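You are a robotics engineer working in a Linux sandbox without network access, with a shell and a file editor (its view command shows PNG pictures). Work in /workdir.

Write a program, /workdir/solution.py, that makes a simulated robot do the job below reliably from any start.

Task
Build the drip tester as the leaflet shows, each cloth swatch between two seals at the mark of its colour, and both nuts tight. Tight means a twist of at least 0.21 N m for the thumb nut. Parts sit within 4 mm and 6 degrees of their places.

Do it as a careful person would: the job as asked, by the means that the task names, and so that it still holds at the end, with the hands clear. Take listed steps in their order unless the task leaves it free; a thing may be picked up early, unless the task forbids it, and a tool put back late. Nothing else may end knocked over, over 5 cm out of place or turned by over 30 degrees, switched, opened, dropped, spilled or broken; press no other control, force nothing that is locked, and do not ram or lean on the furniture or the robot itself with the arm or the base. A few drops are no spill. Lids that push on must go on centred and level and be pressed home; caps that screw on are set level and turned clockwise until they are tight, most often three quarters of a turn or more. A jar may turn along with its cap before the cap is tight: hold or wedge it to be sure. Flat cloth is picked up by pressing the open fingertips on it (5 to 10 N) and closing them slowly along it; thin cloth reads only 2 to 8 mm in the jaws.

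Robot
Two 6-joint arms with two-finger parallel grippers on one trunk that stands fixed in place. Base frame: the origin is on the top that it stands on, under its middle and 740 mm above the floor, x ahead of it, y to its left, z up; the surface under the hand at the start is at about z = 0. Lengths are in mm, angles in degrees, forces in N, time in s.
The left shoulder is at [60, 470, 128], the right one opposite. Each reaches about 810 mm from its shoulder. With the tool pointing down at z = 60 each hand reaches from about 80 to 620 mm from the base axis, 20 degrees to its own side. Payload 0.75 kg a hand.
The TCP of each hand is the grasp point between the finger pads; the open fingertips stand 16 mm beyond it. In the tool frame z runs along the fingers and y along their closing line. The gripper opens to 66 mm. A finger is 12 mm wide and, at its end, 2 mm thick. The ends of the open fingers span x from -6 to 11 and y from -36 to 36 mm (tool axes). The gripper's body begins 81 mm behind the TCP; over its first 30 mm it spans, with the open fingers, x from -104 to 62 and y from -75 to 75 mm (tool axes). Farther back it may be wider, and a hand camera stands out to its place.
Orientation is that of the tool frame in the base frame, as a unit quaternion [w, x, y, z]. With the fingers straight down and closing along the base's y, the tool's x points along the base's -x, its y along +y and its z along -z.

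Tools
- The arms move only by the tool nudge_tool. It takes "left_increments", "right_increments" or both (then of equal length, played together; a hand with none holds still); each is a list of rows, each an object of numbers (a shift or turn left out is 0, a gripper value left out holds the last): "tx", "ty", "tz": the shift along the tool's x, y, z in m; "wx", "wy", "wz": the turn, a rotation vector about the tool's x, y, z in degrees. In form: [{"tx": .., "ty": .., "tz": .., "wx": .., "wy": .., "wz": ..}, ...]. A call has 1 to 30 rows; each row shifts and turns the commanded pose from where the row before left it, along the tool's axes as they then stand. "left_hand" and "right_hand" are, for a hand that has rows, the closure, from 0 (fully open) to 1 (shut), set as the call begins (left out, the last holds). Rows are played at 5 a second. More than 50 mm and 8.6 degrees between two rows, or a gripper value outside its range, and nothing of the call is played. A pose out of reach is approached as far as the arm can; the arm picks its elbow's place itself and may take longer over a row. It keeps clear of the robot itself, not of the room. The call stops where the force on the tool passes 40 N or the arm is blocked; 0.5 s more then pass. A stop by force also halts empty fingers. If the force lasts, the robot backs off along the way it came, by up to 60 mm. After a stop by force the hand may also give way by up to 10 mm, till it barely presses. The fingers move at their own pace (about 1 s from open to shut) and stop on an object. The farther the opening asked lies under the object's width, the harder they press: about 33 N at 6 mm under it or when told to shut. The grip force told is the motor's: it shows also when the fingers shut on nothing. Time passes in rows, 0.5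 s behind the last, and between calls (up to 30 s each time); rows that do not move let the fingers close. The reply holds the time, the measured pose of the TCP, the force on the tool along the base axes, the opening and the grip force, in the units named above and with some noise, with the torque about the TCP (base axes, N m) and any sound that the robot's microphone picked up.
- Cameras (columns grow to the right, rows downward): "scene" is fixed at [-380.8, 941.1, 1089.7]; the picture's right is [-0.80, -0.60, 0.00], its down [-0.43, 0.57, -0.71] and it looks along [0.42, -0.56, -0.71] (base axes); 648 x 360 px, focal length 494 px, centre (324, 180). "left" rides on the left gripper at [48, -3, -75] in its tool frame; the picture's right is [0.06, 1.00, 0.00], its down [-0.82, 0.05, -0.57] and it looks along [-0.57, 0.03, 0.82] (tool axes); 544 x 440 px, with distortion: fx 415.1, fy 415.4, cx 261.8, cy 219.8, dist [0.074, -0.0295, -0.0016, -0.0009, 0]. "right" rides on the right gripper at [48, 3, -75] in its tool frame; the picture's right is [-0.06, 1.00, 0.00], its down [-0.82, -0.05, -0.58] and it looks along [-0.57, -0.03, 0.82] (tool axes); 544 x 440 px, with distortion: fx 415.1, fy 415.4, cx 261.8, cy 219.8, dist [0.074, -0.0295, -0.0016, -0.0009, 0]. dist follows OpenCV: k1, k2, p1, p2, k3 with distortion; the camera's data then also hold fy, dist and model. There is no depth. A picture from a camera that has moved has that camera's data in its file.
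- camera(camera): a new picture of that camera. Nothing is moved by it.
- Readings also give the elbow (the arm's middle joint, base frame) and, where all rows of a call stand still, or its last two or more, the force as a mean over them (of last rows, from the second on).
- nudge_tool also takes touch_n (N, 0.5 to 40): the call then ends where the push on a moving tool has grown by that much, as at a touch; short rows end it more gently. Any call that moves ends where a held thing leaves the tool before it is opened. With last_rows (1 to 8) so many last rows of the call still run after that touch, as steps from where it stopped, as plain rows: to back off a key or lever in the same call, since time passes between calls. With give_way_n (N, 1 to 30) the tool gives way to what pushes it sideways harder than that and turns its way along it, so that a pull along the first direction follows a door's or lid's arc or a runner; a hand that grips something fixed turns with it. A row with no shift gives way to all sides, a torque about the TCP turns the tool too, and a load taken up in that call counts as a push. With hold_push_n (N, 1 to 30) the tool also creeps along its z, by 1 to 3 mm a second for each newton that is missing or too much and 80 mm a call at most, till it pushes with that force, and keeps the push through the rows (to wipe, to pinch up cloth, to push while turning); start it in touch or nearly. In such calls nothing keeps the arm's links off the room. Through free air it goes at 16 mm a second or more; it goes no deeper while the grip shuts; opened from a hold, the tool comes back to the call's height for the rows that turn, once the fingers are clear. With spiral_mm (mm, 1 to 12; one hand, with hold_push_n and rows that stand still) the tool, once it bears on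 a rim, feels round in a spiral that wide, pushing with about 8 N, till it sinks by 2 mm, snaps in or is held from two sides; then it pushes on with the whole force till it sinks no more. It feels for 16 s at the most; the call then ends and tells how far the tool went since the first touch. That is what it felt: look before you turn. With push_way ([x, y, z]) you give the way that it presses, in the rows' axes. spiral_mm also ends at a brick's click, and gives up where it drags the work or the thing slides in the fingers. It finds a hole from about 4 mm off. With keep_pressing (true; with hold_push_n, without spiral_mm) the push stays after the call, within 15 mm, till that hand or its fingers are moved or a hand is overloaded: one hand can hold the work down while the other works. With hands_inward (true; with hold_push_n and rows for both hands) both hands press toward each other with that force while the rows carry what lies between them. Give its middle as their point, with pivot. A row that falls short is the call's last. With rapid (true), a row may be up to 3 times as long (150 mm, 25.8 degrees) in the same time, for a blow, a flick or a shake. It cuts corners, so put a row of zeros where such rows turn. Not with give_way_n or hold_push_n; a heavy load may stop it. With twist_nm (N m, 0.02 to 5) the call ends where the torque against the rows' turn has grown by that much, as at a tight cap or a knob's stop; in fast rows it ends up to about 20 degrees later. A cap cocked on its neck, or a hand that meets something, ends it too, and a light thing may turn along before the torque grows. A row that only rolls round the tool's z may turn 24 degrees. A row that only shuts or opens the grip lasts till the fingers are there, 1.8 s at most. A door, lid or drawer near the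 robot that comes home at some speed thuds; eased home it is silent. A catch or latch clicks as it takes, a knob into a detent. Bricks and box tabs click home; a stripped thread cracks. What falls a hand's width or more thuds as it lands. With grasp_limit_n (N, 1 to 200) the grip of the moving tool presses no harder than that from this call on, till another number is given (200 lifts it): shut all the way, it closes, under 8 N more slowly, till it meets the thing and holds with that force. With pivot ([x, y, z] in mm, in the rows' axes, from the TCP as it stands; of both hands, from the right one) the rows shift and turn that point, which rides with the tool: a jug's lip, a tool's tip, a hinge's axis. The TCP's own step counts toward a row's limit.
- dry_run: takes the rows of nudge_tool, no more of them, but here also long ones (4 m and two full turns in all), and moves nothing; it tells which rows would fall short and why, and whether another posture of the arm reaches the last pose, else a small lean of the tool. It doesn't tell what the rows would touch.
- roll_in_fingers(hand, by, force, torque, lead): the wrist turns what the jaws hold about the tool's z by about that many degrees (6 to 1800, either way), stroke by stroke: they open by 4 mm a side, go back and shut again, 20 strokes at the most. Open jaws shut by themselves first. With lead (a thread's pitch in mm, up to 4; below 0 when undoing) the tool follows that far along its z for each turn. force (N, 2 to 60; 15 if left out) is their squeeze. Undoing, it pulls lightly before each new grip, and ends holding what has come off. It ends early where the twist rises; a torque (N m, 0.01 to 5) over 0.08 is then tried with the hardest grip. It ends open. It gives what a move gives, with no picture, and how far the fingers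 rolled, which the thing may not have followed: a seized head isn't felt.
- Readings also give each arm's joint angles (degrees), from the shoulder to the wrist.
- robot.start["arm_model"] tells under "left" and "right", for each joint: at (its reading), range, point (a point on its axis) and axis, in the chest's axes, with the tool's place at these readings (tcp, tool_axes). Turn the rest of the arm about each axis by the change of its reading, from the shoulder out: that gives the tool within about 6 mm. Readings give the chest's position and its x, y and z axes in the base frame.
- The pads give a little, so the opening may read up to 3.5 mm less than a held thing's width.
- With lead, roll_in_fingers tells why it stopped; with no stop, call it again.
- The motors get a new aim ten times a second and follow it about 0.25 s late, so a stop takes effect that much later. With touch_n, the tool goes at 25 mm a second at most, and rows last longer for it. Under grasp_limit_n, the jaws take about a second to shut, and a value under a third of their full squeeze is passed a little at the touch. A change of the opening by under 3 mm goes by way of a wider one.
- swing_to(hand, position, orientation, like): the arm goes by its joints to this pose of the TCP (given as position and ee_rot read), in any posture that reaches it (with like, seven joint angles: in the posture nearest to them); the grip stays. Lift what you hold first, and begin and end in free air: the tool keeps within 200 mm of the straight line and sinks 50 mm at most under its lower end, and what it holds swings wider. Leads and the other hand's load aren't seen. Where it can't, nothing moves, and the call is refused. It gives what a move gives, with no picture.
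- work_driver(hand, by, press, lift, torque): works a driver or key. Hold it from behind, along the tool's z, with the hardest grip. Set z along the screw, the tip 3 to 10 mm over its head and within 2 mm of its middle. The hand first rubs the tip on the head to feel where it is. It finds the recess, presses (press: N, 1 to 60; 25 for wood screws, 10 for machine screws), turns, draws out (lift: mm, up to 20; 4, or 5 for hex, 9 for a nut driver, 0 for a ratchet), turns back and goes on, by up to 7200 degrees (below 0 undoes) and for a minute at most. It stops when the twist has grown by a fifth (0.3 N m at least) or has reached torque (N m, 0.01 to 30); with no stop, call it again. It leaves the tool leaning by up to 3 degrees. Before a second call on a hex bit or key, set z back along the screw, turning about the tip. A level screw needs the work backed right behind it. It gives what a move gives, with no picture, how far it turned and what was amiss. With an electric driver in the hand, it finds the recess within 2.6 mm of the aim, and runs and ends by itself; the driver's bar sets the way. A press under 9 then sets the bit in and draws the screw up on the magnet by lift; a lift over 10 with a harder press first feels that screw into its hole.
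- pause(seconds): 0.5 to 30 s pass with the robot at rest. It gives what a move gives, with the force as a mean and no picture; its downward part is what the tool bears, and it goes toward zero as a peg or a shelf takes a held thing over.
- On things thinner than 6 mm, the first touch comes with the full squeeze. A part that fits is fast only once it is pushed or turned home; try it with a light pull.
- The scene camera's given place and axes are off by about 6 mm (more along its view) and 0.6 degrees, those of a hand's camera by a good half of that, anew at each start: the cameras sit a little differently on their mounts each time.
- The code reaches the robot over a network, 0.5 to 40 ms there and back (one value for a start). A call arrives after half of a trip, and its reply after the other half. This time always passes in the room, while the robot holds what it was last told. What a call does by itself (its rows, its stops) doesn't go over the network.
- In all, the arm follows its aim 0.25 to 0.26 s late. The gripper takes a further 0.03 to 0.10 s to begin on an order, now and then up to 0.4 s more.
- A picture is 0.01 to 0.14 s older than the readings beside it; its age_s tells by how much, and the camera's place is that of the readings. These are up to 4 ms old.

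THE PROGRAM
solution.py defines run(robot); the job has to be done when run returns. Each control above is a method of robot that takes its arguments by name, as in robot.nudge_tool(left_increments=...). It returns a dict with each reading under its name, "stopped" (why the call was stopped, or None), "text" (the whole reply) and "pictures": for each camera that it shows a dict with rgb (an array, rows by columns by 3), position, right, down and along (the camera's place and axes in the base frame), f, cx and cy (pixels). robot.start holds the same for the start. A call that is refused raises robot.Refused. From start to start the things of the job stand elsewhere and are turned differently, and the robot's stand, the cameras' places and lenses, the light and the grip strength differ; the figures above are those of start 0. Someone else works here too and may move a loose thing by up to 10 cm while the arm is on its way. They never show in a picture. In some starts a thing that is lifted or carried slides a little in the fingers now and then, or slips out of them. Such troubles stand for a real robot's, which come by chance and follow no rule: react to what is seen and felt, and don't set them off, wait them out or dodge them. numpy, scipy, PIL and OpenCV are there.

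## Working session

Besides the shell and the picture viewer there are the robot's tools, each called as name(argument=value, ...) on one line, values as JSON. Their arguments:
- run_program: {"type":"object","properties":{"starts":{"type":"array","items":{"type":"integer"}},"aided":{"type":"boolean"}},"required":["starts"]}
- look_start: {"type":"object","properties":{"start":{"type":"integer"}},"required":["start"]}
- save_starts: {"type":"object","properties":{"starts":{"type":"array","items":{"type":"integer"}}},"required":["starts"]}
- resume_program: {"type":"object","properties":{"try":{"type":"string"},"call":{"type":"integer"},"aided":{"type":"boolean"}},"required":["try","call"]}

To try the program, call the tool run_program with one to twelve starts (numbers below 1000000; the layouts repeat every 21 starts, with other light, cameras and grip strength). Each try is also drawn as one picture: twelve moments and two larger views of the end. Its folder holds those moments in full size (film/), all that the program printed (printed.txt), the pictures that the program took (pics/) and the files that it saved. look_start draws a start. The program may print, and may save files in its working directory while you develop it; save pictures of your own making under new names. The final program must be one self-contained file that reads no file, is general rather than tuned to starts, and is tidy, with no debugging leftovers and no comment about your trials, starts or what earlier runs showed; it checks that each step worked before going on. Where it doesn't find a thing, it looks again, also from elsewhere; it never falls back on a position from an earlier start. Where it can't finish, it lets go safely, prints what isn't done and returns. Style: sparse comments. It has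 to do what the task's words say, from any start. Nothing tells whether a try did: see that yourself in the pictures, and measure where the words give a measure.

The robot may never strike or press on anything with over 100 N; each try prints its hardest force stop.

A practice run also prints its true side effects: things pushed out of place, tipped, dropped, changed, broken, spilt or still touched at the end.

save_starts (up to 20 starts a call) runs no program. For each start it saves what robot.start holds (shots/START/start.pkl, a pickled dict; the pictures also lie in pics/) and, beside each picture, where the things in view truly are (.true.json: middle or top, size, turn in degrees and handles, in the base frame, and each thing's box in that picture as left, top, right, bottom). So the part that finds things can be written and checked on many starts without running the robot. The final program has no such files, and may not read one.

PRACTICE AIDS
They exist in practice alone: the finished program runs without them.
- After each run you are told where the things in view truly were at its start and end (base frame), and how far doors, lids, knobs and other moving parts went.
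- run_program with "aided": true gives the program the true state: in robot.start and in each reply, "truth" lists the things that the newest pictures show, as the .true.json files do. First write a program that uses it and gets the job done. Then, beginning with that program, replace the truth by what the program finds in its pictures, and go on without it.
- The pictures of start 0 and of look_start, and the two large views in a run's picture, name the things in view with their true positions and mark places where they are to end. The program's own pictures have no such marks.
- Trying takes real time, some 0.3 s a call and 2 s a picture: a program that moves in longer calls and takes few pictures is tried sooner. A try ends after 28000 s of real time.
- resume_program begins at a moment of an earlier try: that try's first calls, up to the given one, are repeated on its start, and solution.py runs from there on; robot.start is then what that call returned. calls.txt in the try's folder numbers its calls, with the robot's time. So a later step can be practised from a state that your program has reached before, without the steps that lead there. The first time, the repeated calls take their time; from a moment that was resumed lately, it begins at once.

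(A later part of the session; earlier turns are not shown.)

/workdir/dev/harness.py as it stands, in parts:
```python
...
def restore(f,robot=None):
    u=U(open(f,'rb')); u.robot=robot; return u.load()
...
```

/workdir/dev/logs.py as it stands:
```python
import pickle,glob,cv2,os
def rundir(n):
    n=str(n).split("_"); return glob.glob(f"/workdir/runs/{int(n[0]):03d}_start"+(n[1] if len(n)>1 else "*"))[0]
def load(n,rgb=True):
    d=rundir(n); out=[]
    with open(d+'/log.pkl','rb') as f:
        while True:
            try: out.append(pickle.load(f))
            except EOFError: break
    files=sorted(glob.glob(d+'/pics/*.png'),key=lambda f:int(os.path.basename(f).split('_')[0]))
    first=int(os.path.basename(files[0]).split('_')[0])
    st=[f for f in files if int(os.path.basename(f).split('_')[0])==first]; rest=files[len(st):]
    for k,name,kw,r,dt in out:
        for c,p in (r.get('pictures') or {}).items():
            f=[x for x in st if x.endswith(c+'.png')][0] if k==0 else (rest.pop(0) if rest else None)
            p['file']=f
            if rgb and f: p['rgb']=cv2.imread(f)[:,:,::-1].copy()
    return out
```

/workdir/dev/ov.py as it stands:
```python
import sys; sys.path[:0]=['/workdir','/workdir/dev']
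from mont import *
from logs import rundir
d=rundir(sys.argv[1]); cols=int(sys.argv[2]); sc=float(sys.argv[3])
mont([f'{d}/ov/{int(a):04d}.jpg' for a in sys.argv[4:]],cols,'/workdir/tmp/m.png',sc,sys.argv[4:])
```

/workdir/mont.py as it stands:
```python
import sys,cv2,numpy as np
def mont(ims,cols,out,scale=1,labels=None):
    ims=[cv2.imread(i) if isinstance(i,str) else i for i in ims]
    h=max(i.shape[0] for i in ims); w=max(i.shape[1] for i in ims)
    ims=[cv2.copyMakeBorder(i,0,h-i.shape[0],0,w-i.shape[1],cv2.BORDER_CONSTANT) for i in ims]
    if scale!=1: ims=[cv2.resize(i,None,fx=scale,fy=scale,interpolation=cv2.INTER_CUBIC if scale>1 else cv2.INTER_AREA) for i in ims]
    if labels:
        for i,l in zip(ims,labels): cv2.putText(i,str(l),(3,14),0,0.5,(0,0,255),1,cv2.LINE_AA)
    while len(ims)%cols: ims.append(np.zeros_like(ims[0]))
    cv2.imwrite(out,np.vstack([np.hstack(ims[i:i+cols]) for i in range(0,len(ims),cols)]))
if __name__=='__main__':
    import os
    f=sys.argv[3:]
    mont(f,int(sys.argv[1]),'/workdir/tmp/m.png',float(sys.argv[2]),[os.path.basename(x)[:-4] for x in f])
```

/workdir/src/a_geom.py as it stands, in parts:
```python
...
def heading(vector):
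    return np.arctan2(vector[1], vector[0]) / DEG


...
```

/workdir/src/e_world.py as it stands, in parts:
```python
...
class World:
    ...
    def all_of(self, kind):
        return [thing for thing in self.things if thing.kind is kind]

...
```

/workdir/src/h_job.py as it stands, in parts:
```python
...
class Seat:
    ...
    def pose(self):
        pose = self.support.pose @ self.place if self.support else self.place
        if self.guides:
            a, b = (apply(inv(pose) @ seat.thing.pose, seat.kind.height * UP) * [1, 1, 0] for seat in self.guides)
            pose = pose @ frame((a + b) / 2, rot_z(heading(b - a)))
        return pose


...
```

run_program(starts=[12,13,14,15,16,17,18,19,20,21,22,25])

```text
start 12: the program ran to its end; ended at 956 s after 670 calls; force stops 0; side effects: dt yoke is still touched; picture: runs/017_start12/film.png
truly, at the start (base frame, mm): drip tester base middle [191.0, -119.0, 63.0], turned 113.0 degrees; white lower plate middle [112.0, 167.0, 17.0], turned -97.0 degrees; teal upper plate middle [400.0, -232.0, 14.0], turned -92.0 degrees; tube yoke middle [476.0, -525.0, 9.0], turned -111.0 degrees; drip cup middle [451.0, 134.0, 18.0], turned 71.0 degrees; spacer sleeve middle [439.0, 68.0, 25.0], turned -54.0 degrees; rubber seal middle [362.0, 87.0, 4.0], turned -96.0 degrees; rubber seal middle [284.0, 280.0, 4.0], turned -106.0 degrees; blue swatch hoop middle [167.0, -579.0, 4.0], turned -133.0 degrees; water tube middle [192.0, -363.0, 60.0], turned -64.0 degrees; funnel middle [305.0, 237.0, 28.0], turned 57.0 degrees; drip cup middle [366.0, -13.0, 18.0], turned 83.0 degrees; spacer sleeve middle [208.0, 282.0, 25.0], turned -95.0 degrees; rubber seal middle [217.0, 124.0, 4.0],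 turned -100.0 degrees; rubber seal middle [391.0, 401.0, 4.0], turned 59.0 degrees; orange swatch hoop middle [275.0, -475.0, 4.0], turned 29.0 degrees
truly, at the end (base frame, mm): drip tester base middle [190.0, -119.0, 63.0], turned 113.0 degrees; white lower plate middle [190.0, -120.0, 81.0], turned -67.0 degrees; teal upper plate middle [190.0, -119.0, 112.0], turned 113.0 degrees; tube yoke middle [190.0, -122.0, 237.0], turned -67.0 degrees; rubber seal middle [205.0, -156.0, 94.0], turned -74.0 degrees; blue swatch hoop middle [206.0, -157.0, 86.0], turned 43.0 degrees; water tube middle [175.0, -82.0, 168.0], turned -8.0 degrees; funnel middle [305.0, 237.0, 28.0], turned 57.0 degrees; rubber seal middle [205.0, -157.0, 78.0], turned -61.0 degrees; rubber seal middle [173.0, -83.0, 94.0], turned -22.0 degrees; orange swatch hoop middle [175.0, -83.0, 86.0], turned 141.0 degrees; water tube middle [206.0, -155.0, 168.0], turned -139.0 degrees; funnel middle [451.0, -19.0, 28.0], turned 95.0 degrees; thumb nut middle [231.0, -217.0, 116.0], turned -135.0 degrees; thumb nut middle [149.0, -22.0, 116.0], turned 136.0 degrees; funnel block middle [418.0, 255.0, 13.0], turned -90.0 degrees
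real 1380 troubles 9 open ['yoke', 'funnel']

start 13: the program ran to its end; ended at 333 s after 264 calls; force stops 0; side effects: dt lower is still touched; picture: runs/017_start13/film.png
truly, at the start (base frame, mm): drip tester base middle [301.0, 53.0, 63.0], turned -91.0 degrees; white lower plate middle [442.0, 232.0, 17.0], turned 87.0 degrees; teal upper plate middle [458.0, -37.0, 14.0], turned -85.0 degrees; tube yoke middle [513.0, -280.0, 9.0], turned 35.0 degrees; drip cup middle [164.0, 107.0, 18.0], turned 116.0 degrees; spacer sleeve middle [471.0, 593.0, 25.0], turned 52.0 degrees; rubber seal middle [251.0, 245.0, 4.0], turned -94.0 degrees; rubber seal middle [232.0, 444.0, 4.0], turned -98.0 degrees; blue swatch hoop middle [402.0, -235.0, 4.0], turned -127.0 degrees; water tube middle [191.0, 30.0, 60.0], turned -142.0 degrees; funnel middle [247.0, 345.0, 28.0], turned -164.0 degrees; drip cup middle [132.0, 335.0, 18.0], turned -163.0 degrees; spacer sleeve middle [321.0, 232.0, 25.0], turned 81.0 degrees; rubber seal middle [244.0, 345.0, 4.0], turned -90.0 degrees; orange swatch hoop middle [83.0, -97.0, 4.0], turned 160.0 degrees; water tube middle [342.0, -136.0, 60.0], turned -47.0 degrees
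truly, at the end (base frame, mm): drip tester base middle [301.0, 53.0, 63.0], turned -91.0 degrees; white lower plate middle [295.0, 55.0, 296.0], turned 90.0 degrees; teal upper plate middle [458.0, -37.0, 14.0], turned -85.0 degrees; tube yoke middle [513.0, -280.0, 9.0], turned 35.0 degrees; drip cup middle [300.0, 13.0, 32.0], turned 101.0 degrees; spacer sleeve middle [302.0, 159.0, 39.0], turned -10.0 degrees; rubber seal middle [251.0, 245.0, 4.0], turned -94.0 degrees; rubber seal middle [232.0, 444.0, 4.0], turned -98.0 degrees; blue swatch hoop middle [402.0, -235.0, 4.0], turned -127.0 degrees; water tube middle [191.0, 30.0, 60.0], turned -142.0 degrees; funnel middle [247.0, 345.0, 28.0], turned -164.0 degrees; drip cup middle [301.0, 93.0, 32.0], turned -164.0 degrees; spacer sleeve middle [300.0, -53.0, 39.0], turned 52.0 degrees; rubber seal middle [244.0, 345.0, 4.0], turned -90.0 degrees; orange swatch hoop middle [83.0, -97.0, 4.0], turned 160.0 degrees; water tube middle [342.0, -136.0, 60.0], turned -47.0 degrees
real 426 troubles 9 open ['white plate', 'seal']

start 14: the program ran to its end; ended at 261 s after 200 calls; force stops 0; side effects: none; picture: runs/017_start14/film.png
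truly, at the start (base frame, mm): drip tester base middle [283.0, -11.0, 63.0], turned -80.0 degrees; white lower plate middle [418.0, 130.0, 17.0], turned -90.0 degrees; teal upper plate middle [415.0, -146.0, 14.0], turned -87.0 degrees; tube yoke middle [371.0, -368.0, 9.0], turned -113.0 degrees; drip cup middle [56.0, 280.0, 18.0], turned 165.0 degrees; rubber seal middle [244.0, 187.0, 4.0], turned -122.0 degrees; rubber seal middle [225.0, 265.0, 4.0], turned -81.0 degrees; blue swatch hoop middle [249.0, -372.0, 4.0], turned -124.0 degrees; water tube middle [128.0, -3.0, 60.0], turned -70.0 degrees; funnel middle [536.0, 230.0, 28.0], turned 156.0 degrees; drip cup middle [192.0, 469.0, 18.0], turned -138.0 degrees; spacer sleeve middle [265.0, 356.0, 25.0], turned -19.0 degrees; rubber seal middle [338.0, 299.0, 4.0], turned 50.0 degrees; orange swatch hoop middle [122.0, -326.0, 4.0], turned 42.0 degrees; water tube middle [171.0, -234.0, 60.0], turned -64.0 degrees; funnel middle [590.0, 325.0, 28.0], turned 70.0 degrees
truly, at the end (base frame, mm): drip tester base middle [283.0, -11.0, 63.0], turned -80.0 degrees; white lower plate middle [418.0, 130.0, 17.0], turned -90.0 degrees; teal upper plate middle [415.0, -146.0, 14.0], turned -87.0 degrees; tube yoke middle [371.0, -368.0, 9.0], turned -113.0 degrees; drip cup middle [277.0, 28.0, 32.0], turned 144.0 degrees; spacer sleeve middle [265.0, 93.0, 39.0], turned -59.0 degrees; rubber seal middle [244.0, 187.0, 4.0], turned -122.0 degrees; rubber seal middle [225.0, 265.0, 4.0], turned -81.0 degrees; blue swatch hoop middle [249.0, -372.0, 4.0], turned -124.0 degrees; water tube middle [128.0, -3.0, 60.0], turned -70.0 degrees; funnel middle [536.0, 230.0, 28.0], turned 156.0 degrees; drip cup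 middle [192.0, 469.0, 18.0], turned -138.0 degrees; spacer sleeve middle [301.0, -116.0, 39.0], turned -53.0 degrees; rubber seal middle [338.0, 299.0, 4.0], turned 50.0 degrees; rubber seal middle [351.0, 407.0, 4.0], turned -95.0 degrees; orange swatch hoop middle [122.0, -326.0, 4.0], turned 42.0 degrees
real 329 troubles 9 open ['cup', 'white plate']

start 15: the program ran to its end; ended at 2060 s after 1367 calls; force stops 0; side effects: none; picture: runs/017_start15/film.png
truly, at the start (base frame, mm): drip tester base middle [303.0, -78.0, 63.0], turned -90.0 degrees; white lower plate middle [453.0, 70.0, 17.0], turned -86.0 degrees; teal upper plate middle [469.0, -263.0, 14.0], turned 92.0 degrees; tube yoke middle [361.0, -517.0, 9.0], turned 103.0 degrees; drip cup middle [62.0, 267.0, 18.0], turned 43.0 degrees; spacer sleeve middle [196.0, 109.0, 25.0], turned 171.0 degrees; rubber seal middle [264.0, 144.0, 4.0], turned -83.0 degrees; rubber seal middle [257.0, 242.0, 4.0], turned -82.0 degrees; blue swatch hoop middle [241.0, -323.0, 4.0], turned -16.0 degrees; water tube middle [305.0, -307.0, 60.0], turned 6.0 degrees; funnel middle [269.0, 364.0, 28.0], turned -128.0 degrees; drip cup middle [166.0, -31.0, 18.0], turned 119.0 degrees; spacer sleeve middle [496.0, 363.0, 25.0], turned 48.0 degrees; rubber seal middle [375.0, 176.0, 4.0], turned -86.0 degrees; rubber seal middle [397.0, 417.0, 4.0], turned 55.0 degrees; orange swatch hoop middle [97.0, -313.0, 4.0], turned 119.0 degrees
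truly, at the end (base frame, mm): drip tester base middle [303.0, -78.0, 63.0], turned -90.0 degrees; white lower plate middle [453.0, 70.0, 17.0], turned -86.0 degrees; teal upper plate middle [469.0, -263.0, 14.0], turned 92.0 degrees; tube yoke middle [361.0, -517.0, 9.0], turned 103.0 degrees; drip cup middle [303.0, -118.0, 32.0], turned -45.0 degrees; spacer sleeve middle [302.0, -184.0, 39.0], turned 141.0 degrees; rubber seal middle [264.0, 144.0, 4.0], turned -83.0 degrees; rubber seal middle [257.0, 242.0, 4.0], turned -82.0 degrees; blue swatch hoop middle [241.0, -323.0, 4.0], turned -16.0 degrees; water tube middle [305.0, -307.0, 60.0], turned 6.0 degrees; funnel middle [269.0, 364.0, 28.0], turned -128.0 degrees; drip cup middle [303.0, -39.0, 32.0], turned 102.0 degrees; spacer sleeve middle [304.0, 27.0, 39.0], turned 22.0 degrees; rubber seal middle [375.0, 176.0, 4.0], turned -86.0 degrees; rubber seal middle [397.0, 417.0, 4.0], turned 55.0 degrees; orange swatch hoop middle [97.0, -313.0, 4.0], turned 119.0 degrees
real 2402 troubles 8 open ['cup', 'white plate']

start 16: the program ran to its end; ended at 595 s after 447 calls; force stops 0; side effects: dt upper is still touched; picture: runs/017_start16/film.png
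truly, at the start (base frame, mm): drip tester base middle [283.0, 5.0, 63.0], turned -90.0 degrees; white lower plate middle [418.0, 130.0, 17.0], turned -90.0 degrees; teal upper plate middle [423.0, -171.0, 14.0], turned -96.0 degrees; tube yoke middle [297.0, -409.0, 9.0], turned -162.0 degrees; drip cup middle [150.0, 3.0, 18.0], turned -94.0 degrees; spacer sleeve middle [122.0, 198.0, 25.0], turned -130.0 degrees; rubber seal middle [338.0, 198.0, 4.0], turned -95.0 degrees; rubber seal middle [255.0, 254.0, 4.0], turned -118.0 degrees; blue swatch hoop middle [82.0, -276.0, 4.0], turned -167.0 degrees; water tube middle [316.0, -172.0, 60.0], turned -180.0 degrees; funnel middle [429.0, 458.0, 28.0], turned 96.0 degrees; drip cup middle [205.0, 328.0, 18.0], turned 27.0 degrees; spacer sleeve middle [265.0, 427.0, 25.0], turned -22.0 degrees; rubber seal middle [326.0, 301.0, 4.0], turned -101.0 degrees; orange swatch hoop middle [141.0, -182.0, 4.0], turned 141.0 degrees; water tube middle [46.0, -174.0, 60.0], turned 136.0 degrees
truly, at the end (base frame, mm): drip tester base middle [283.0, 5.0, 63.0], turned -90.0 degrees; white lower plate middle [284.0, 4.0, 81.0], turned -90.0 degrees; teal upper plate middle [275.0, 4.0, 197.0], turned -90.0 degrees; tube yoke middle [297.0, -409.0, 9.0], turned -162.0 degrees; rubber seal middle [284.0, 45.0, 94.0], turned -155.0 degrees; rubber seal middle [284.0, 44.0, 78.0], turned -164.0 degrees; blue swatch hoop middle [284.0, 44.0, 86.0], turned -152.0 degrees; water tube middle [316.0, -172.0, 60.0], turned -180.0 degrees; funnel middle [429.0, 458.0, 28.0], turned 96.0 degrees; rubber seal middle [283.0, -36.0, 78.0], turned -149.0 degrees; rubber seal middle [284.0, -36.0, 94.0], turned 84.0 degrees; orange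 swatch hoop middle [284.0, -36.0, 86.0], turned 111.0 degrees; water tube middle [46.0, -174.0, 60.0], turned 136.0 degrees; funnel middle [562.0, 216.0, 28.0], turned 23.0 degrees; thumb nut middle [240.0, -289.0, 8.0], turned 138.0 degrees; thumb nut middle [330.0, -525.0, 8.0], turned 11.0 degrees
real 734 troubles 9 open ['teal plate', 'nut']

start 17: the program ran to its end; ended at 838 s after 559 calls; force stops 0; side effects: none; picture: runs/017_start17/film.png
truly, at the start (base frame, mm): drip tester base middle [303.0, -34.0, 63.0], turned -93.0 degrees; white lower plate middle [403.0, 249.0, 17.0], turned -87.0 degrees; teal upper plate middle [413.0, -46.0, 14.0], turned -90.0 degrees; tube yoke middle [493.0, -269.0, 9.0], turned 128.0 degrees; drip cup middle [571.0, 312.0, 18.0], turned 154.0 degrees; spacer sleeve middle [275.0, 333.0, 25.0], turned -173.0 degrees; rubber seal middle [322.0, 172.0, 4.0], turned -80.0 degrees; rubber seal middle [323.0, 446.0, 4.0], turned -69.0 degrees; blue swatch hoop middle [109.0, -39.0, 4.0], turned 148.0 degrees; water tube middle [28.0, -250.0, 60.0], turned 11.0 degrees; funnel middle [238.0, 409.0, 28.0], turned -24.0 degrees; spacer sleeve middle [491.0, 471.0, 25.0], turned 46.0 degrees; rubber seal middle [321.0, 269.0, 4.0], turned -106.0 degrees; rubber seal middle [355.0, 566.0, 4.0], turned -120.0 degrees; water tube middle [230.0, -278.0, 60.0], turned 73.0 degrees; funnel middle [235.0, 560.0, 28.0], turned -39.0 degrees
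truly, at the end (base frame, mm): drip tester base middle [303.0, -35.0, 63.0], turned -94.0 degrees; white lower plate middle [303.0, -35.0, 81.0], turned -93.0 degrees; teal upper plate middle [303.0, -34.0, 112.0], turned -94.0 degrees; tube yoke middle [302.0, -35.0, 227.0], turned -93.0 degrees; water tube middle [300.0, -74.0, 168.0], turned -37.0 degrees; funnel middle [299.0, -74.0, 247.0], turned 152.0 degrees; water tube middle [305.0, 6.0, 168.0], turned 85.0 degrees; funnel middle [304.0, 5.0, 247.0], turned -133.0 degrees; thumb nut middle [309.0, 71.0, 116.0], turned -95.0 degrees; thumb nut middle [296.0, -141.0, 116.0], turned -13.0 degrees; funnel block middle [418.0, 455.0, 13.0], turned -90.0 degrees
real 1124 troubles 0 open []

start 18: the program ran to its end; ended at 539 s after 447 calls; force stops 0; side effects: dt seal11 is still touched; picture: runs/017_start18/film.png
truly, at the start (base frame, mm): drip tester base middle [255.0, -119.0, 63.0], turned -87.0 degrees; white lower plate middle [403.0, 23.0, 17.0], turned -98.0 degrees; teal upper plate middle [368.0, -250.0, 14.0], turned -90.0 degrees; tube yoke middle [435.0, -486.0, 9.0], turned 152.0 degrees; drip cup middle [144.0, 254.0, 18.0], turned -157.0 degrees; spacer sleeve middle [49.0, -64.0, 25.0], turned -65.0 degrees; rubber seal middle [287.0, 73.0, 4.0], turned 5.0 degrees; rubber seal middle [195.0, 171.0, 4.0], turned 77.0 degrees; blue swatch hoop middle [79.0, -186.0, 4.0], turned -86.0 degrees; water tube middle [450.0, -388.0, 60.0], turned -117.0 degrees; funnel middle [497.0, 258.0, 28.0], turned -64.0 degrees; drip cup middle [135.0, -80.0, 18.0], turned -171.0 degrees; spacer sleeve middle [189.0, 85.0, 25.0], turned 145.0 degrees; rubber seal middle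 [300.0, 163.0, 4.0], turned -75.0 degrees; rubber seal middle [196.0, 346.0, 4.0], turned -100.0 degrees; water tube middle [182.0, -393.0, 60.0], turned -63.0 degrees
truly, at the end (base frame, mm): drip tester base middle [255.0, -119.0, 63.0], turned -87.0 degrees; white lower plate middle [255.0, -118.0, 81.0], turned -87.0 degrees; teal upper plate middle [368.0, -250.0, 14.0], turned -90.0 degrees; tube yoke middle [435.0, -486.0, 9.0], turned 152.0 degrees; blue swatch hoop middle [253.0, -78.0, 86.0], turned 97.0 degrees; water tube middle [450.0, -388.0, 60.0], turned -117.0 degrees; funnel middle [497.0, 258.0, 28.0], turned -64.0 degrees; rubber seal middle [253.0, -79.0, 95.0], turned -118.0 degrees; rubber seal middle [133.0, 20.0, 183.0], turned -163.0 degrees; orange swatch hoop middle [259.0, -159.0, 86.0], turned 113.0 degrees; water tube middle [182.0, -393.0, 60.0], turned -63.0 degrees; funnel middle [86.0, 78.0, 28.0], turned -84.0 degrees; thumb nut middle [268.0, -335.0, 8.0], turned 95.0 degrees; funnel block middle [368.0, 255.0, 13.0], turned -90.0 degrees
real 661 troubles 9 open ['seal', 'teal plate']

start 19: the program ran to its end; ended at 270 s after 179 calls; force stops 0; side effects: dt lower is still touched; picture: runs/017_start19/film.png
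truly, at the start (base frame, mm): drip tester base middle [295.0, 41.0, 63.0], turned -93.0 degrees; white lower plate middle [428.0, 224.0, 17.0], turned -90.0 degrees; teal upper plate middle [415.0, -82.0, 14.0], turned -86.0 degrees; tube yoke middle [373.0, -390.0, 9.0], turned -23.0 degrees; drip cup middle [246.0, 254.0, 18.0], turned -174.0 degrees; rubber seal middle [321.0, 244.0, 4.0], turned -77.0 degrees; rubber seal middle [345.0, 435.0, 4.0], turned 137.0 degrees; blue swatch hoop middle [103.0, 60.0, 4.0], turned 150.0 degrees; water tube middle [218.0, -143.0, 60.0], turned 177.0 degrees; funnel middle [343.0, 384.0, 17.0], turned 145.0 degrees; drip cup middle [228.0, 407.0, 18.0], turned -12.0 degrees; spacer sleeve middle [579.0, 393.0, 25.0], turned 146.0 degrees; rubber seal middle [286.0, 329.0, 4.0], turned -71.0 degrees; orange swatch hoop middle [173.0, 24.0, 4.0], turned 88.0 degrees; water tube middle [468.0, -287.0, 60.0], turned 157.0 degrees; funnel middle [323.0, 635.0, 28.0], turned -156.0 degrees
truly, at the end (base frame, mm): drip tester base middle [295.0, 41.0, 63.0], turned -93.0 degrees; white lower plate middle [288.0, 44.0, 345.0], turned -93.0 degrees; teal upper plate middle [415.0, -82.0, 14.0], turned -86.0 degrees; tube yoke middle [373.0, -390.0, 9.0], turned -23.0 degrees; drip cup middle [293.0, 0.0, 32.0], turned 162.0 degrees; spacer sleeve middle [301.0, 146.0, 39.0], turned -74.0 degrees; rubber seal middle [321.0, 244.0, 4.0], turned -77.0 degrees; rubber seal middle [345.0, 435.0, 4.0], turned 137.0 degrees; blue swatch hoop middle [103.0, 60.0, 4.0], turned 150.0 degrees; water tube middle [218.0, -143.0, 60.0], turned 177.0 degrees; drip cup middle [297.0, 80.0, 32.0], turned 30.0 degrees; spacer sleeve middle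 [290.0, -66.0, 39.0], turned 112.0 degrees; rubber seal middle [238.0, 489.0, 4.0], turned -125.0 degrees; orange swatch hoop middle [173.0, 24.0, 4.0], turned 88.0 degrees; water tube middle [468.0, -287.0, 60.0], turned 157.0 degrees; funnel middle [323.0, 635.0, 28.0], turned -156.0 degrees
real 350 troubles 9 open ['white plate', 'seal']

start 20: the program ran to its end; ended at 826 s after 646 calls; force stops 0; side effects: dt upper is still touched; picture: runs/017_start20/film.png
truly, at the start (base frame, mm): drip tester base middle [303.0, -98.0, 63.0], turned -86.0 degrees; white lower plate middle [419.0, 10.0, 17.0], turned -90.0 degrees; teal upper plate middle [426.0, -286.0, 14.0], turned -89.0 degrees; tube yoke middle [541.0, -461.0, 9.0], turned 3.0 degrees; drip cup middle [89.0, 87.0, 18.0], turned -158.0 degrees; spacer sleeve middle [166.0, -156.0, 25.0], turned -170.0 degrees; rubber seal middle [323.0, 83.0, 4.0], turned -90.0 degrees; rubber seal middle [298.0, 232.0, 4.0], turned -147.0 degrees; blue swatch hoop middle [347.0, -305.0, 4.0], turned -13.0 degrees; water tube middle [62.0, -239.0, 60.0], turned 30.0 degrees; funnel middle [188.0, 211.0, 28.0], turned -106.0 degrees; drip cup middle [124.0, 345.0, 18.0], turned 103.0 degrees; spacer sleeve middle [541.0, 231.0, 25.0], turned -42.0 degrees; rubber seal middle [333.0, 144.0, 4.0], turned -89.0 degrees; rubber seal middle [216.0, 337.0, 4.0], turned -68.0 degrees; orange swatch hoop middle [273.0, -328.0, 4.0], turned -86.0 degrees
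truly, at the end (base frame, mm): drip tester base middle [303.0, -98.0, 63.0], turned -86.0 degrees; white lower plate middle [304.0, -98.0, 81.0], turned -86.0 degrees; teal upper plate middle [296.0, -95.0, 141.0], turned -86.0 degrees; tube yoke middle [541.0, -461.0, 9.0], turned 3.0 degrees; drip cup middle [301.0, -58.0, 32.0], turned 145.0 degrees; rubber seal middle [306.0, -137.0, 78.0], turned -86.0 degrees; blue swatch hoop middle [302.0, -58.0, 86.0], turned 49.0 degrees; water tube middle [62.0, -239.0, 60.0], turned 30.0 degrees; funnel middle [188.0, 211.0, 28.0], turned -106.0 degrees; drip cup middle [306.0, -139.0, 32.0], turned -28.0 degrees; rubber seal middle [306.0, -138.0, 94.0], turned -86.0 degrees; orange swatch hoop middle [307.0, -138.0, 86.0], turned -87.0 degrees; water tube middle [351.0, -436.0, 60.0], turned 106.0 degrees; funnel middle [229.0, 101.0, 28.0], turned 72.0 degrees; thumb nut middle [188.0, -414.0, 8.0], turned -113.0 degrees; thumb nut middle [235.0, -582.0, 8.0], turned -121.0 degrees
real 1063 troubles 9 open ['teal plate', 'nut']

start 21: the program ran to its end; ended at 384 s after 273 calls; force stops 0; side effects: none; picture: runs/017_start21/film.png
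truly, at the start (base frame, mm): drip tester base middle [292.0, 78.0, 63.0], turned -98.0 degrees; white lower plate middle [418.0, 230.0, 17.0], turned -90.0 degrees; teal upper plate middle [456.0, -44.0, 14.0], turned -101.0 degrees; tube yoke middle [474.0, -306.0, 9.0], turned -135.0 degrees; drip cup middle [483.0, 204.0, 18.0], turned -91.0 degrees; rubber seal middle [263.0, 302.0, 4.0], turned -96.0 degrees; rubber seal middle [204.0, 383.0, 4.0], turned -6.0 degrees; blue swatch hoop middle [305.0, -171.0, 4.0], turned 4.0 degrees; water tube middle [312.0, -109.0, 60.0], turned -152.0 degrees; funnel middle [258.0, 333.0, 20.0], turned -130.0 degrees; drip cup middle [210.0, 547.0, 18.0], turned -16.0 degrees; spacer sleeve middle [130.0, 84.0, 25.0], turned -170.0 degrees; rubber seal middle [304.0, 367.0, 4.0], turned -90.0 degrees; rubber seal middle [359.0, 495.0, 4.0], turned -87.0 degrees; orange swatch hoop middle [283.0, -242.0, 4.0], turned -42.0 degrees; water tube middle [466.0, -203.0, 60.0], turned 5.0 degrees
truly, at the end (base frame, mm): drip tester base middle [292.0, 78.0, 63.0], turned -98.0 degrees; white lower plate middle [292.0, 78.0, 81.0], turned -98.0 degrees; teal upper plate middle [456.0, -44.0, 14.0], turned -101.0 degrees; tube yoke middle [474.0, -306.0, 9.0], turned -135.0 degrees; drip cup middle [298.0, 118.0, 32.0], turned -37.0 degrees; rubber seal middle [263.0, 302.0, 4.0], turned -96.0 degrees; blue swatch hoop middle [298.0, 117.0, 86.0], turned 65.0 degrees; water tube middle [312.0, -109.0, 60.0], turned -152.0 degrees; funnel middle [258.0, 333.0, 20.0], turned -130.0 degrees; drip cup middle [286.0, 39.0, 32.0], turned -113.0 degrees; rubber seal middle [298.0, 118.0, 78.0], turned 157.0 degrees; rubber seal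 middle [287.0, 39.0, 78.0], turned 176.0 degrees; orange swatch hoop middle [286.0, 38.0, 86.0], turned 11.0 degrees; water tube middle [466.0, -203.0, 60.0], turned 5.0 degrees; funnel middle [520.0, 364.0, 28.0], turned 117.0 degrees; thumb nut middle [361.0, -185.0, 8.0], turned -94.0 degrees
real 469 troubles 9 open ['seal', 'seal']

start 22: the program ran to its end; ended at 1364 s after 939 calls; force stops 0; side effects: dt upper is still touched; picture: runs/017_start22/film.png
truly, at the start (base frame, mm): drip tester base middle [278.0, 88.0, 63.0], turned -96.0 degrees; white lower plate middle [408.0, 216.0, 17.0], turned -92.0 degrees; teal upper plate middle [418.0, -50.0, 14.0], turned -90.0 degrees; tube yoke middle [558.0, -241.0, 9.0], turned 43.0 degrees; drip cup middle [120.0, 37.0, 18.0], turned 121.0 degrees; spacer sleeve middle [361.0, 580.0, 25.0], turned -132.0 degrees; rubber seal middle [302.0, 270.0, 4.0], turned -85.0 degrees; blue swatch hoop middle [391.0, -323.0, 4.0], turned -92.0 degrees; water tube middle [45.0, -262.0, 60.0], turned -80.0 degrees; funnel middle [225.0, 335.0, 28.0], turned -127.0 degrees; spacer sleeve middle [164.0, 177.0, 25.0], turned 30.0 degrees; rubber seal middle [313.0, 351.0, 4.0], turned -115.0 degrees; rubber seal middle [255.0, 557.0, 4.0], turned -63.0 degrees; orange swatch hoop middle [445.0, -227.0, 4.0], turned -169.0 degrees; water tube middle [291.0, -130.0, 60.0], turned 4.0 degrees; funnel middle [323.0, 363.0, 36.0], turned -153.0 degrees
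truly, at the end (base frame, mm): drip tester base middle [278.0, 88.0, 63.0], turned -96.0 degrees; white lower plate middle [279.0, 87.0, 81.0], turned 84.0 degrees; teal upper plate middle [268.0, 87.0, 170.0], turned -96.0 degrees; tube yoke middle [558.0, -241.0, 9.0], turned 43.0 degrees; water tube middle [45.0, -262.0, 60.0], turned -80.0 degrees; funnel middle [225.0, 335.0, 28.0], turned -127.0 degrees; water tube middle [291.0, -130.0, 60.0], turned 4.0 degrees; funnel middle [419.0, 413.0, 38.0], turned -137.0 degrees; thumb nut middle [229.0, -176.0, 8.0], turned -76.0 degrees; thumb nut middle [177.0, -231.0, 8.0], turned -157.0 degrees; leaflet middle [578.0, 133.0, 133.0], turned -95.0 degrees; funnel block middle [418.0, 455.0, 13.0], turned -90.0 degrees
real 1762 troubles 9 open ['teal plate', 'nut']

start 25: the program ran to its end; ended at 432 s after 357 calls; force stops 0; side effects: none; picture: runs/017_start25/film.png
truly, at the start (base frame, mm): drip tester base middle [289.0, -107.0, 63.0], turned -89.0 degrees; white lower plate middle [418.0, 80.0, 17.0], turned -90.0 degrees; teal upper plate middle [422.0, -192.0, 14.0], turned -87.0 degrees; tube yoke middle [544.0, -485.0, 9.0], turned -148.0 degrees; drip cup middle [251.0, 227.0, 18.0], turned 116.0 degrees; spacer sleeve middle [618.0, 265.0, 25.0], turned -43.0 degrees; rubber seal middle [291.0, 95.0, 4.0], turned -60.0 degrees; rubber seal middle [303.0, 328.0, 4.0], turned -180.0 degrees; blue swatch hoop middle [388.0, -465.0, 4.0], turned -8.0 degrees; water tube middle [206.0, -301.0, 60.0], turned 79.0 degrees; funnel middle [275.0, 101.0, 36.0], turned 139.0 degrees; drip cup middle [522.0, 358.0, 18.0], turned 133.0 degrees; spacer sleeve middle [135.0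, 277.0, 25.0], turned 164.0 degrees; rubber seal middle [328.0, 250.0, 4.0], turned -89.0 degrees; orange swatch hoop middle [148.0, -44.0, 4.0], turned -76.0 degrees; water tube middle [323.0, -288.0, 60.0], turned 171.0 degrees
truly, at the end (base frame, mm): drip tester base middle [289.0, -107.0, 63.0], turned -89.0 degrees; white lower plate middle [289.0, -108.0, 81.0], turned -89.0 degrees; teal upper plate middle [422.0, -192.0, 14.0], turned -87.0 degrees; tube yoke middle [544.0, -485.0, 9.0], turned -148.0 degrees; spacer sleeve middle [291.0, -213.0, 39.0], turned -137.0 degrees; rubber seal middle [291.0, 95.0, 4.0], turned -60.0 degrees; blue swatch hoop middle [288.0, -68.0, 86.0], turned 83.0 degrees; water tube middle [206.0, -301.0, 60.0], turned 79.0 degrees; funnel middle [275.0, 101.0, 36.0], turned 139.0 degrees; drip cup middle [290.0, -148.0, 32.0], turned 89.0 degrees; rubber seal middle [290.0, -148.0, 78.0], turned 167.0 degrees; rubber seal middle [203.0, 428.0, 4.0], turned -46.0 degrees; orange swatch hoop middle [289.0, -148.0, 86.0], turned -61.0 degrees; water tube middle [323.0, -288.0, 60.0], turned 171.0 degrees; funnel middle [493.0, 283.0, 28.0], turned -99.0 degrees; thumb nut middle [296.0, -407.0, 8.0], turned 80.0 degrees
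real 524 troubles 9 open ['seal', 'seal']
```

```bash
cd /workdir
for s in 12 13 14 15 16 18 19 20 21 22 25; do echo "== $s"; grep -E "TROUBLE" runs/017_start$s/trace.txt | cut -c1-110 | awk '{k=$0; sub(/^ *[0-9]+ /,"",k); if(k!=p){printf "%s; ", $0}; p=k}' | sed 's/TROUBLE //g' | cut -c1-600; echo; done
```

```text
== 12
  91 the right arm was stopped: stopped in row 1 (right hand): the held thing left the tool; the comma;  281 the blue hoop is not where it was;  284 no free way;  288 the blue hoop is not where it was;  299 the right arm was stopped: stopped in row 13 (right hand): the held thing left the tool; the comm;  616 the yoke does not go in;  617 no free way;  670 the yoke does not go in; 

== 13
 160 the cup does not go in;  161 no free way;  259 the white plate does not go in;  260 no free way;  262 no way to set the white plate down; 

== 14
 129 the cup does not go in;  130 no free way;  180 the left arm was stopped: out of reach; 

== 15
  92 the cup is not where it was;  109 the right arm was stopped: stopped in row 1 (right hand): the held thing left the tool; the comma;  306 the cup does not go in;  853 no cup is to be found; 

== 16
 133 the cup does not go in;  134 no free way;  240 the white plate does not go in;  241 no free way;  445 the teal plate does not go in;  446 no free way; 

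== 18
 375 the left arm was stopped: stopped in row 7 (left hand): the held thing left the tool; the command;  441 the seal does not go in;  442 no way to set the seal down;  447 out of reach; 

== 19
 172 the white plate does not go in;  173 no free way;  175 no way to set the white plate down;  178 out of reach;  179 no way to set the white plate down; 

== 20
 128 the left arm was stopped: out of reach;  263 the right arm was stopped: stopped in row 13 (right hand): the held thing left the tool; the comm;  413 the teal plate does not go in;  414 no free way;  481 the teal plate does not go in; 

== 21
 241 the left arm was stopped: out of reach; 

== 22
 170 the white plate does not go in;  171 no free way;  334 the seal does not go in;  435 the teal plate does not go in;  436 no free way;  616 the base is not where it was; 

== 25
 325 the left arm was stopped: out of reach; 
```

```bash
cd /workdir; sed -n '/^ *1[3-5][0-9] MOVE.*cup/,$p' runs/017_start13/trace.txt | head -32 | cut -c1-150; echo; grep -A26 "MOVE.*white" runs/017_start19/trace.txt | head -34 | cut -c1-150
```

```text
 136 MOVE t=202 real=259 white plate [430. 222.   0.] left cost 0.4 tilt 10 turn 180 -> base [ 0.   0.  63.4]
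 136  pick
 137   l to [430.1 232.3  78.6] miss [-0.2 -2.7 -0.6  0.  -0.2 -0.5] F [ 0. -0. -0.]
 138   look base:0.88 whit:0.96 
 139   l to [430.  228.4  56.9] miss [-0.2 -1.3  0.8  0.1 -0.4 -0. ] F [0. 0. 1.]
 140   look base:0.87 whit:0.96 
 141   l to [430.  227.4  51. ] miss [ 0.8 -0.5  0.4 -0.2 -0.   0. ] F [0. 0. 1.]
 142   l to [430.  221.7  18.7] miss [-0.3 -0.6  0.9 -0.2  0.1 -0.1] F [0. 0. 1.]
 143   jaws 0 -> 55.6 
 144   l to [430.6 222.   42.5] miss [ 0.6 -0.3  1.8 -0.4 -0.1  0.1] F [ 1. -1. -3.]
 144  place
 145   l to [288.2  39.  169.7] miss [ 3.6  1.6 -0.2 -0.2  0.1  0.5] F [-2.  3. -2.]
 146   look whit:0.89 held [ 0.64  0.03 -0.36 -0.01  0.1   0.03]
 147   l to [288.   38.1 155.5] miss [-0.  -1.2  0.2 -0.2  0.1  0. ] F [-1. -0. -1.]
 148   look whit:0.91 yoke:0.54 held [ 0.67  0.04 -0.39 -0.03  0.12  0.03]
 149   l to [288.   38.  148.5] miss [-0.5 -0.4  0.4 -0.3  0.1 -0. ] F [ 0. -1. -2.]
 149   homed [-0.47 -0.49  0.44 -0.35  0.06 -0.02]
 150   l to [288.   38.  136.5] miss [-0.6  1.  -8.8  0.9  0.4 -0.2] F [-2.  3. 12.]
 150   rise [ 1.03  0.69 64.43] 55.6
 151   l to [288.   38.  155.5] miss [-1.6 -0.3 -0.4 -0.1  0.1  0.1] F [-1.  2. -2.]
 152   look whit:0.88 yoke:0.57 held [ 0.67  0.03 -0.41 -0.03  1.02  0.06]
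 153   l to [288.   38.2 148.5] miss [ 0.1 -0.2  0.4  0.1  0.2  0. ] F [ 1. -3. -2.]
 153   homed [ 0.09 -0.23  0.38  0.06  0.16  0.04]
 154   l to [288.   38.2 136.5] miss [-0.9  0.5 -8.6  1.   0.3 -0.1] F [-1.  1. 12.]
 154   rise [ 0.61  0.94 64.18] 55.6
 155   l to [288.   38.2 155.5] miss [-0.2 -0.7  0.1  0.1 -0.   0. ] F [-1.  4. -2.]
 156   look whit:0.89 yoke:0.52 held [ 0.64  0.03 -0.36 -0.03  2.11  0.09]
```

```bash
cd /workdir; for s in 13 14 15 16; do echo "== $s"; n=$(grep -m1 "cup does not" runs/017_start$s/trace.txt | awk '{print $1}'); awk -v n=$n '$1>=n-8 && $1<=n+1' runs/017_start$s/trace.txt | grep -v homed | cut -c1-130 | tail -9; done; python dev/ov.py 17_19 2 0.55 146 148
```

```text
== 13
 160   l to [298.6  13.6  45.1] miss [-0.   0.9 -4.6  0.3  0.1 -0.3] F [0. 2. 5.]
 160   rise [-0.53  0.04  1.65] -3
 160 TROUBLE the cup does not go in
 160  recover
 161   l to [298.6  12.7  79.8] miss [-0.3 -0.6  2.2 -0.4 -0.2 -0.2] F [ 0. -0. -2.]
 161  put_down
 161  place
 161 TROUBLE no free way
 161  recover
== 14
 129   l to [288.6 -50.3  45.2] miss [-0.1  0.8 -4.6  0.3  0.1  0.1] F [-0.  0. 10.]
 129   rise [-0.71  0.27  1.59] -3
 129 TROUBLE the cup does not go in
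 129  recover
 130   l to [288.7 -51.   79.8] miss [-0.4 -1.3  1.7 -0.3 -0.2  0. ] F [-1. -0. -1.]
 130  put_down
 130  place
 130 TROUBLE no free way
 130  recover
== 15
 303   l to [ 304.3 -109.8   63.2] miss [ 0.5 -0.7  6.1 -0.7 -0.1  0.1] F [-1.  2.  1.]
 304   look base:0.83 cup:0.83 slee:0.12 held [-0.14  0.08 -0.59  0.02  4.21 -0.01]
 305   l to [ 302.7 -108.3   56.1] miss [-0.9  0.  -0.8 -0.3  0.1 -0.3] F [ 2. -4.  2.]
 306   l to [ 302.7 -108.3   46.5] miss [ -0.6   1.6 -10.1   0.8   0.6   0.5] F [ 1.  2. 12.]
 306   rise [0.36 0.86 7.12] -3
 306 TROUBLE the cup does not go in
 306  recover
 307   l to [ 303.2 -109.7   86.6] miss [ 2.9 -1.9  7.1 -0.7 -0.2  0. ] F [-0. -1. -2.]
 307  put_down
== 16
 133   l to [283.6 -35.9  43.8] miss [ 0.5  0.1 -4.7  0.1 -0.   0. ] F [-1. -1.  8.]
 133   rise [-1.42 -0.48  1.73] -3
 133 TROUBLE the cup does not go in
 133  recover
 134   l to [283.2 -36.1  78.5] miss [ 0.8 -1.5  0.7 -0.5 -0.2 -0.1] F [ 1. -1. -2.]
 134  put_down
 134  place
 134 TROUBLE no free way
 134  recover
```

View /workdir/tmp/m.png

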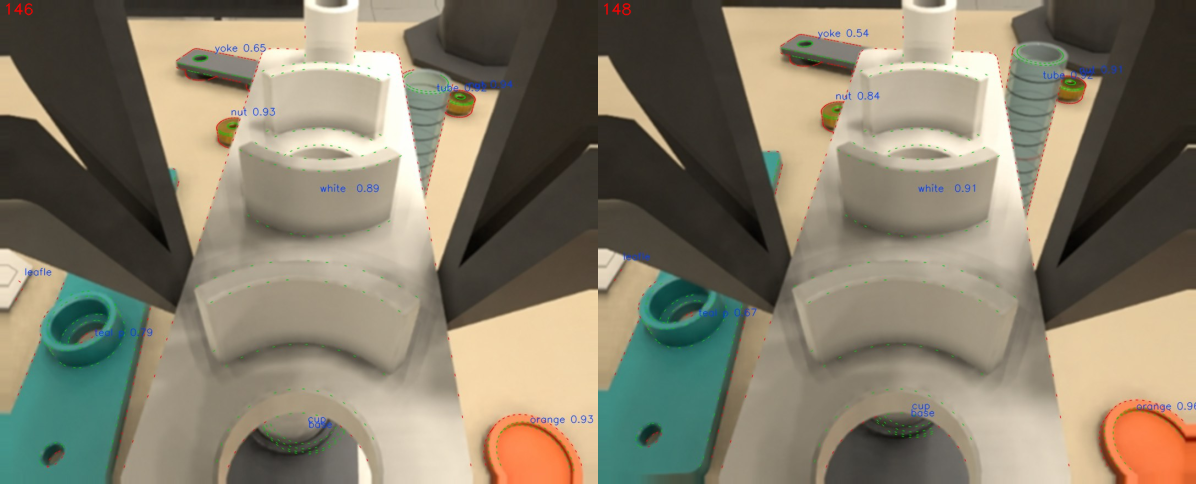

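```bash
cd /workdir/dev; export OMP_NUM_THREADS=1 OPENBLAS_NUM_THREADS=1; cat > b1.py <<'E'
import lib,harness
from lib import *
for run in sys.argv[1:]:
    d=rundir(run); print(run,end=' ')
    for f in sorted(glob.glob(d+'/ck/0*.pkl'))[:22]:
        j=harness.restore(f); b=j.world.all_of(BASE)[0]; print('%s:%.1f,%.1f,%.1f'%(f[-7:-4],*b.pose[:2,3],heading(b.pose[:3,0])),end=' ')
    print()
E
python b1.py 17_19 17_13 17_16 17_20 17_22; cd ..; python dev/ov.py 17_19 2 0.55 138 140
```

```text
17_19 048:295.0,37.3,-93.0 068:295.3,37.4,-93.0 088:295.2,37.8,-93.0 114:295.1,38.1,-92.9 136:295.2,38.5,-93.0 173:288.0,37.9,-93.1 174:288.0,37.9,-93.1 175:288.0,37.9,-93.1 176:288.0,37.9,-93.1 177:288.0,37.9,-93.1 178:288.0,37.9,-93.1 179:288.0,37.9,-93.1 
17_13 066:300.1,52.1,-91.3 086:299.9,52.0,-91.3 105:299.6,52.2,-91.3 161:299.7,51.9,-91.4 162:299.7,51.9,-91.4 163:299.7,51.9,-91.4 176:299.7,51.9,-91.3 197:300.3,52.1,-91.5 223:300.0,51.9,-91.4 260:291.2,53.2,-91.5 261:291.2,53.2,-91.5 262:291.2,53.2,-91.5 263:291.2,53.2,-91.5 264:291.2,53.2,-91.5 
17_16 038:283.7,1.0,-90.2 070:284.2,1.5,-90.0 093:283.6,2.5,-90.2 134:283.5,3.1,-90.1 135:283.5,3.1,-90.1 136:283.5,3.1,-90.1 151:283.7,3.4,-90.1 179:283.6,3.7,-90.2 202:283.6,3.5,-90.1 241:275.3,5.5,-90.4 242:275.3,5.5,-90.4 243:275.3,5.5,-90.4 259:284.2,3.3,-90.2 283:283.8,3.9,-90.1 304:283.6,3.6,-90.1 331:283.7,3.2,-90.2 353:283.5,3.2,-90.2 372:283.5,3.5,-90.2 391:283.4,3.3,-90.2 409:283.3,3.3,-90.2 446:275.5,2.7,-89.9 447:275.5,2.7,-89.9 
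17_20 038:301.4,-97.8,-86.8 058:301.5,-97.5,-86.9 081:301.6,-98.1,-86.8 122:301.3,-98.1,-86.9 130:301.3,-98.1,-86.9 158:301.4,-98.3,-86.8 180:301.5,-98.1,-86.8 214:301.4,-98.2,-86.8 233:301.2,-98.5,-86.7 254:301.1,-98.5,-86.8 265:301.1,-98.3,-86.8 305:301.2,-98.0,-86.8 327:301.2,-97.9,-86.8 353:301.2,-98.3,-86.8 375:301.2,-98.5,-86.8 414:294.2,-96.6,-86.5 415:294.2,-96.6,-86.5 416:294.2,-96.6,-86.5 431:294.2,-96.6,-86.5 482:294.3,-96.5,-86.5 498:294.3,-96.5,-86.5 535:294.2,-96.5,-86.5 
17_22 038:280.1,91.5,-95.5 057:279.9,91.8,-95.5 087:279.7,91.5,-95.5 116:279.7,91.5,-95.5 134:279.7,91.4,-95.5 171:274.8,92.5,-95.9 172:274.8,92.5,-95.9 173:274.8,92.5,-95.9 188:274.8,92.5,-95.9 214:279.7,91.4,-95.5 234:279.7,91.3,-95.5 253:279.8,91.0,-95.6 274:279.8,90.9,-95.6 294:279.9,91.0,-95.5 335:278.4,77.4,-95.4 345:278.4,77.6,-95.4 374:278.3,77.6,-95.4 393:279.7,90.8,-95.5 436:265.8,91.5,-95.0 437:265.8,91.5,-95.0 438:265.8,91.5,-95.0 453:265.8,91.4,-95.0 
```

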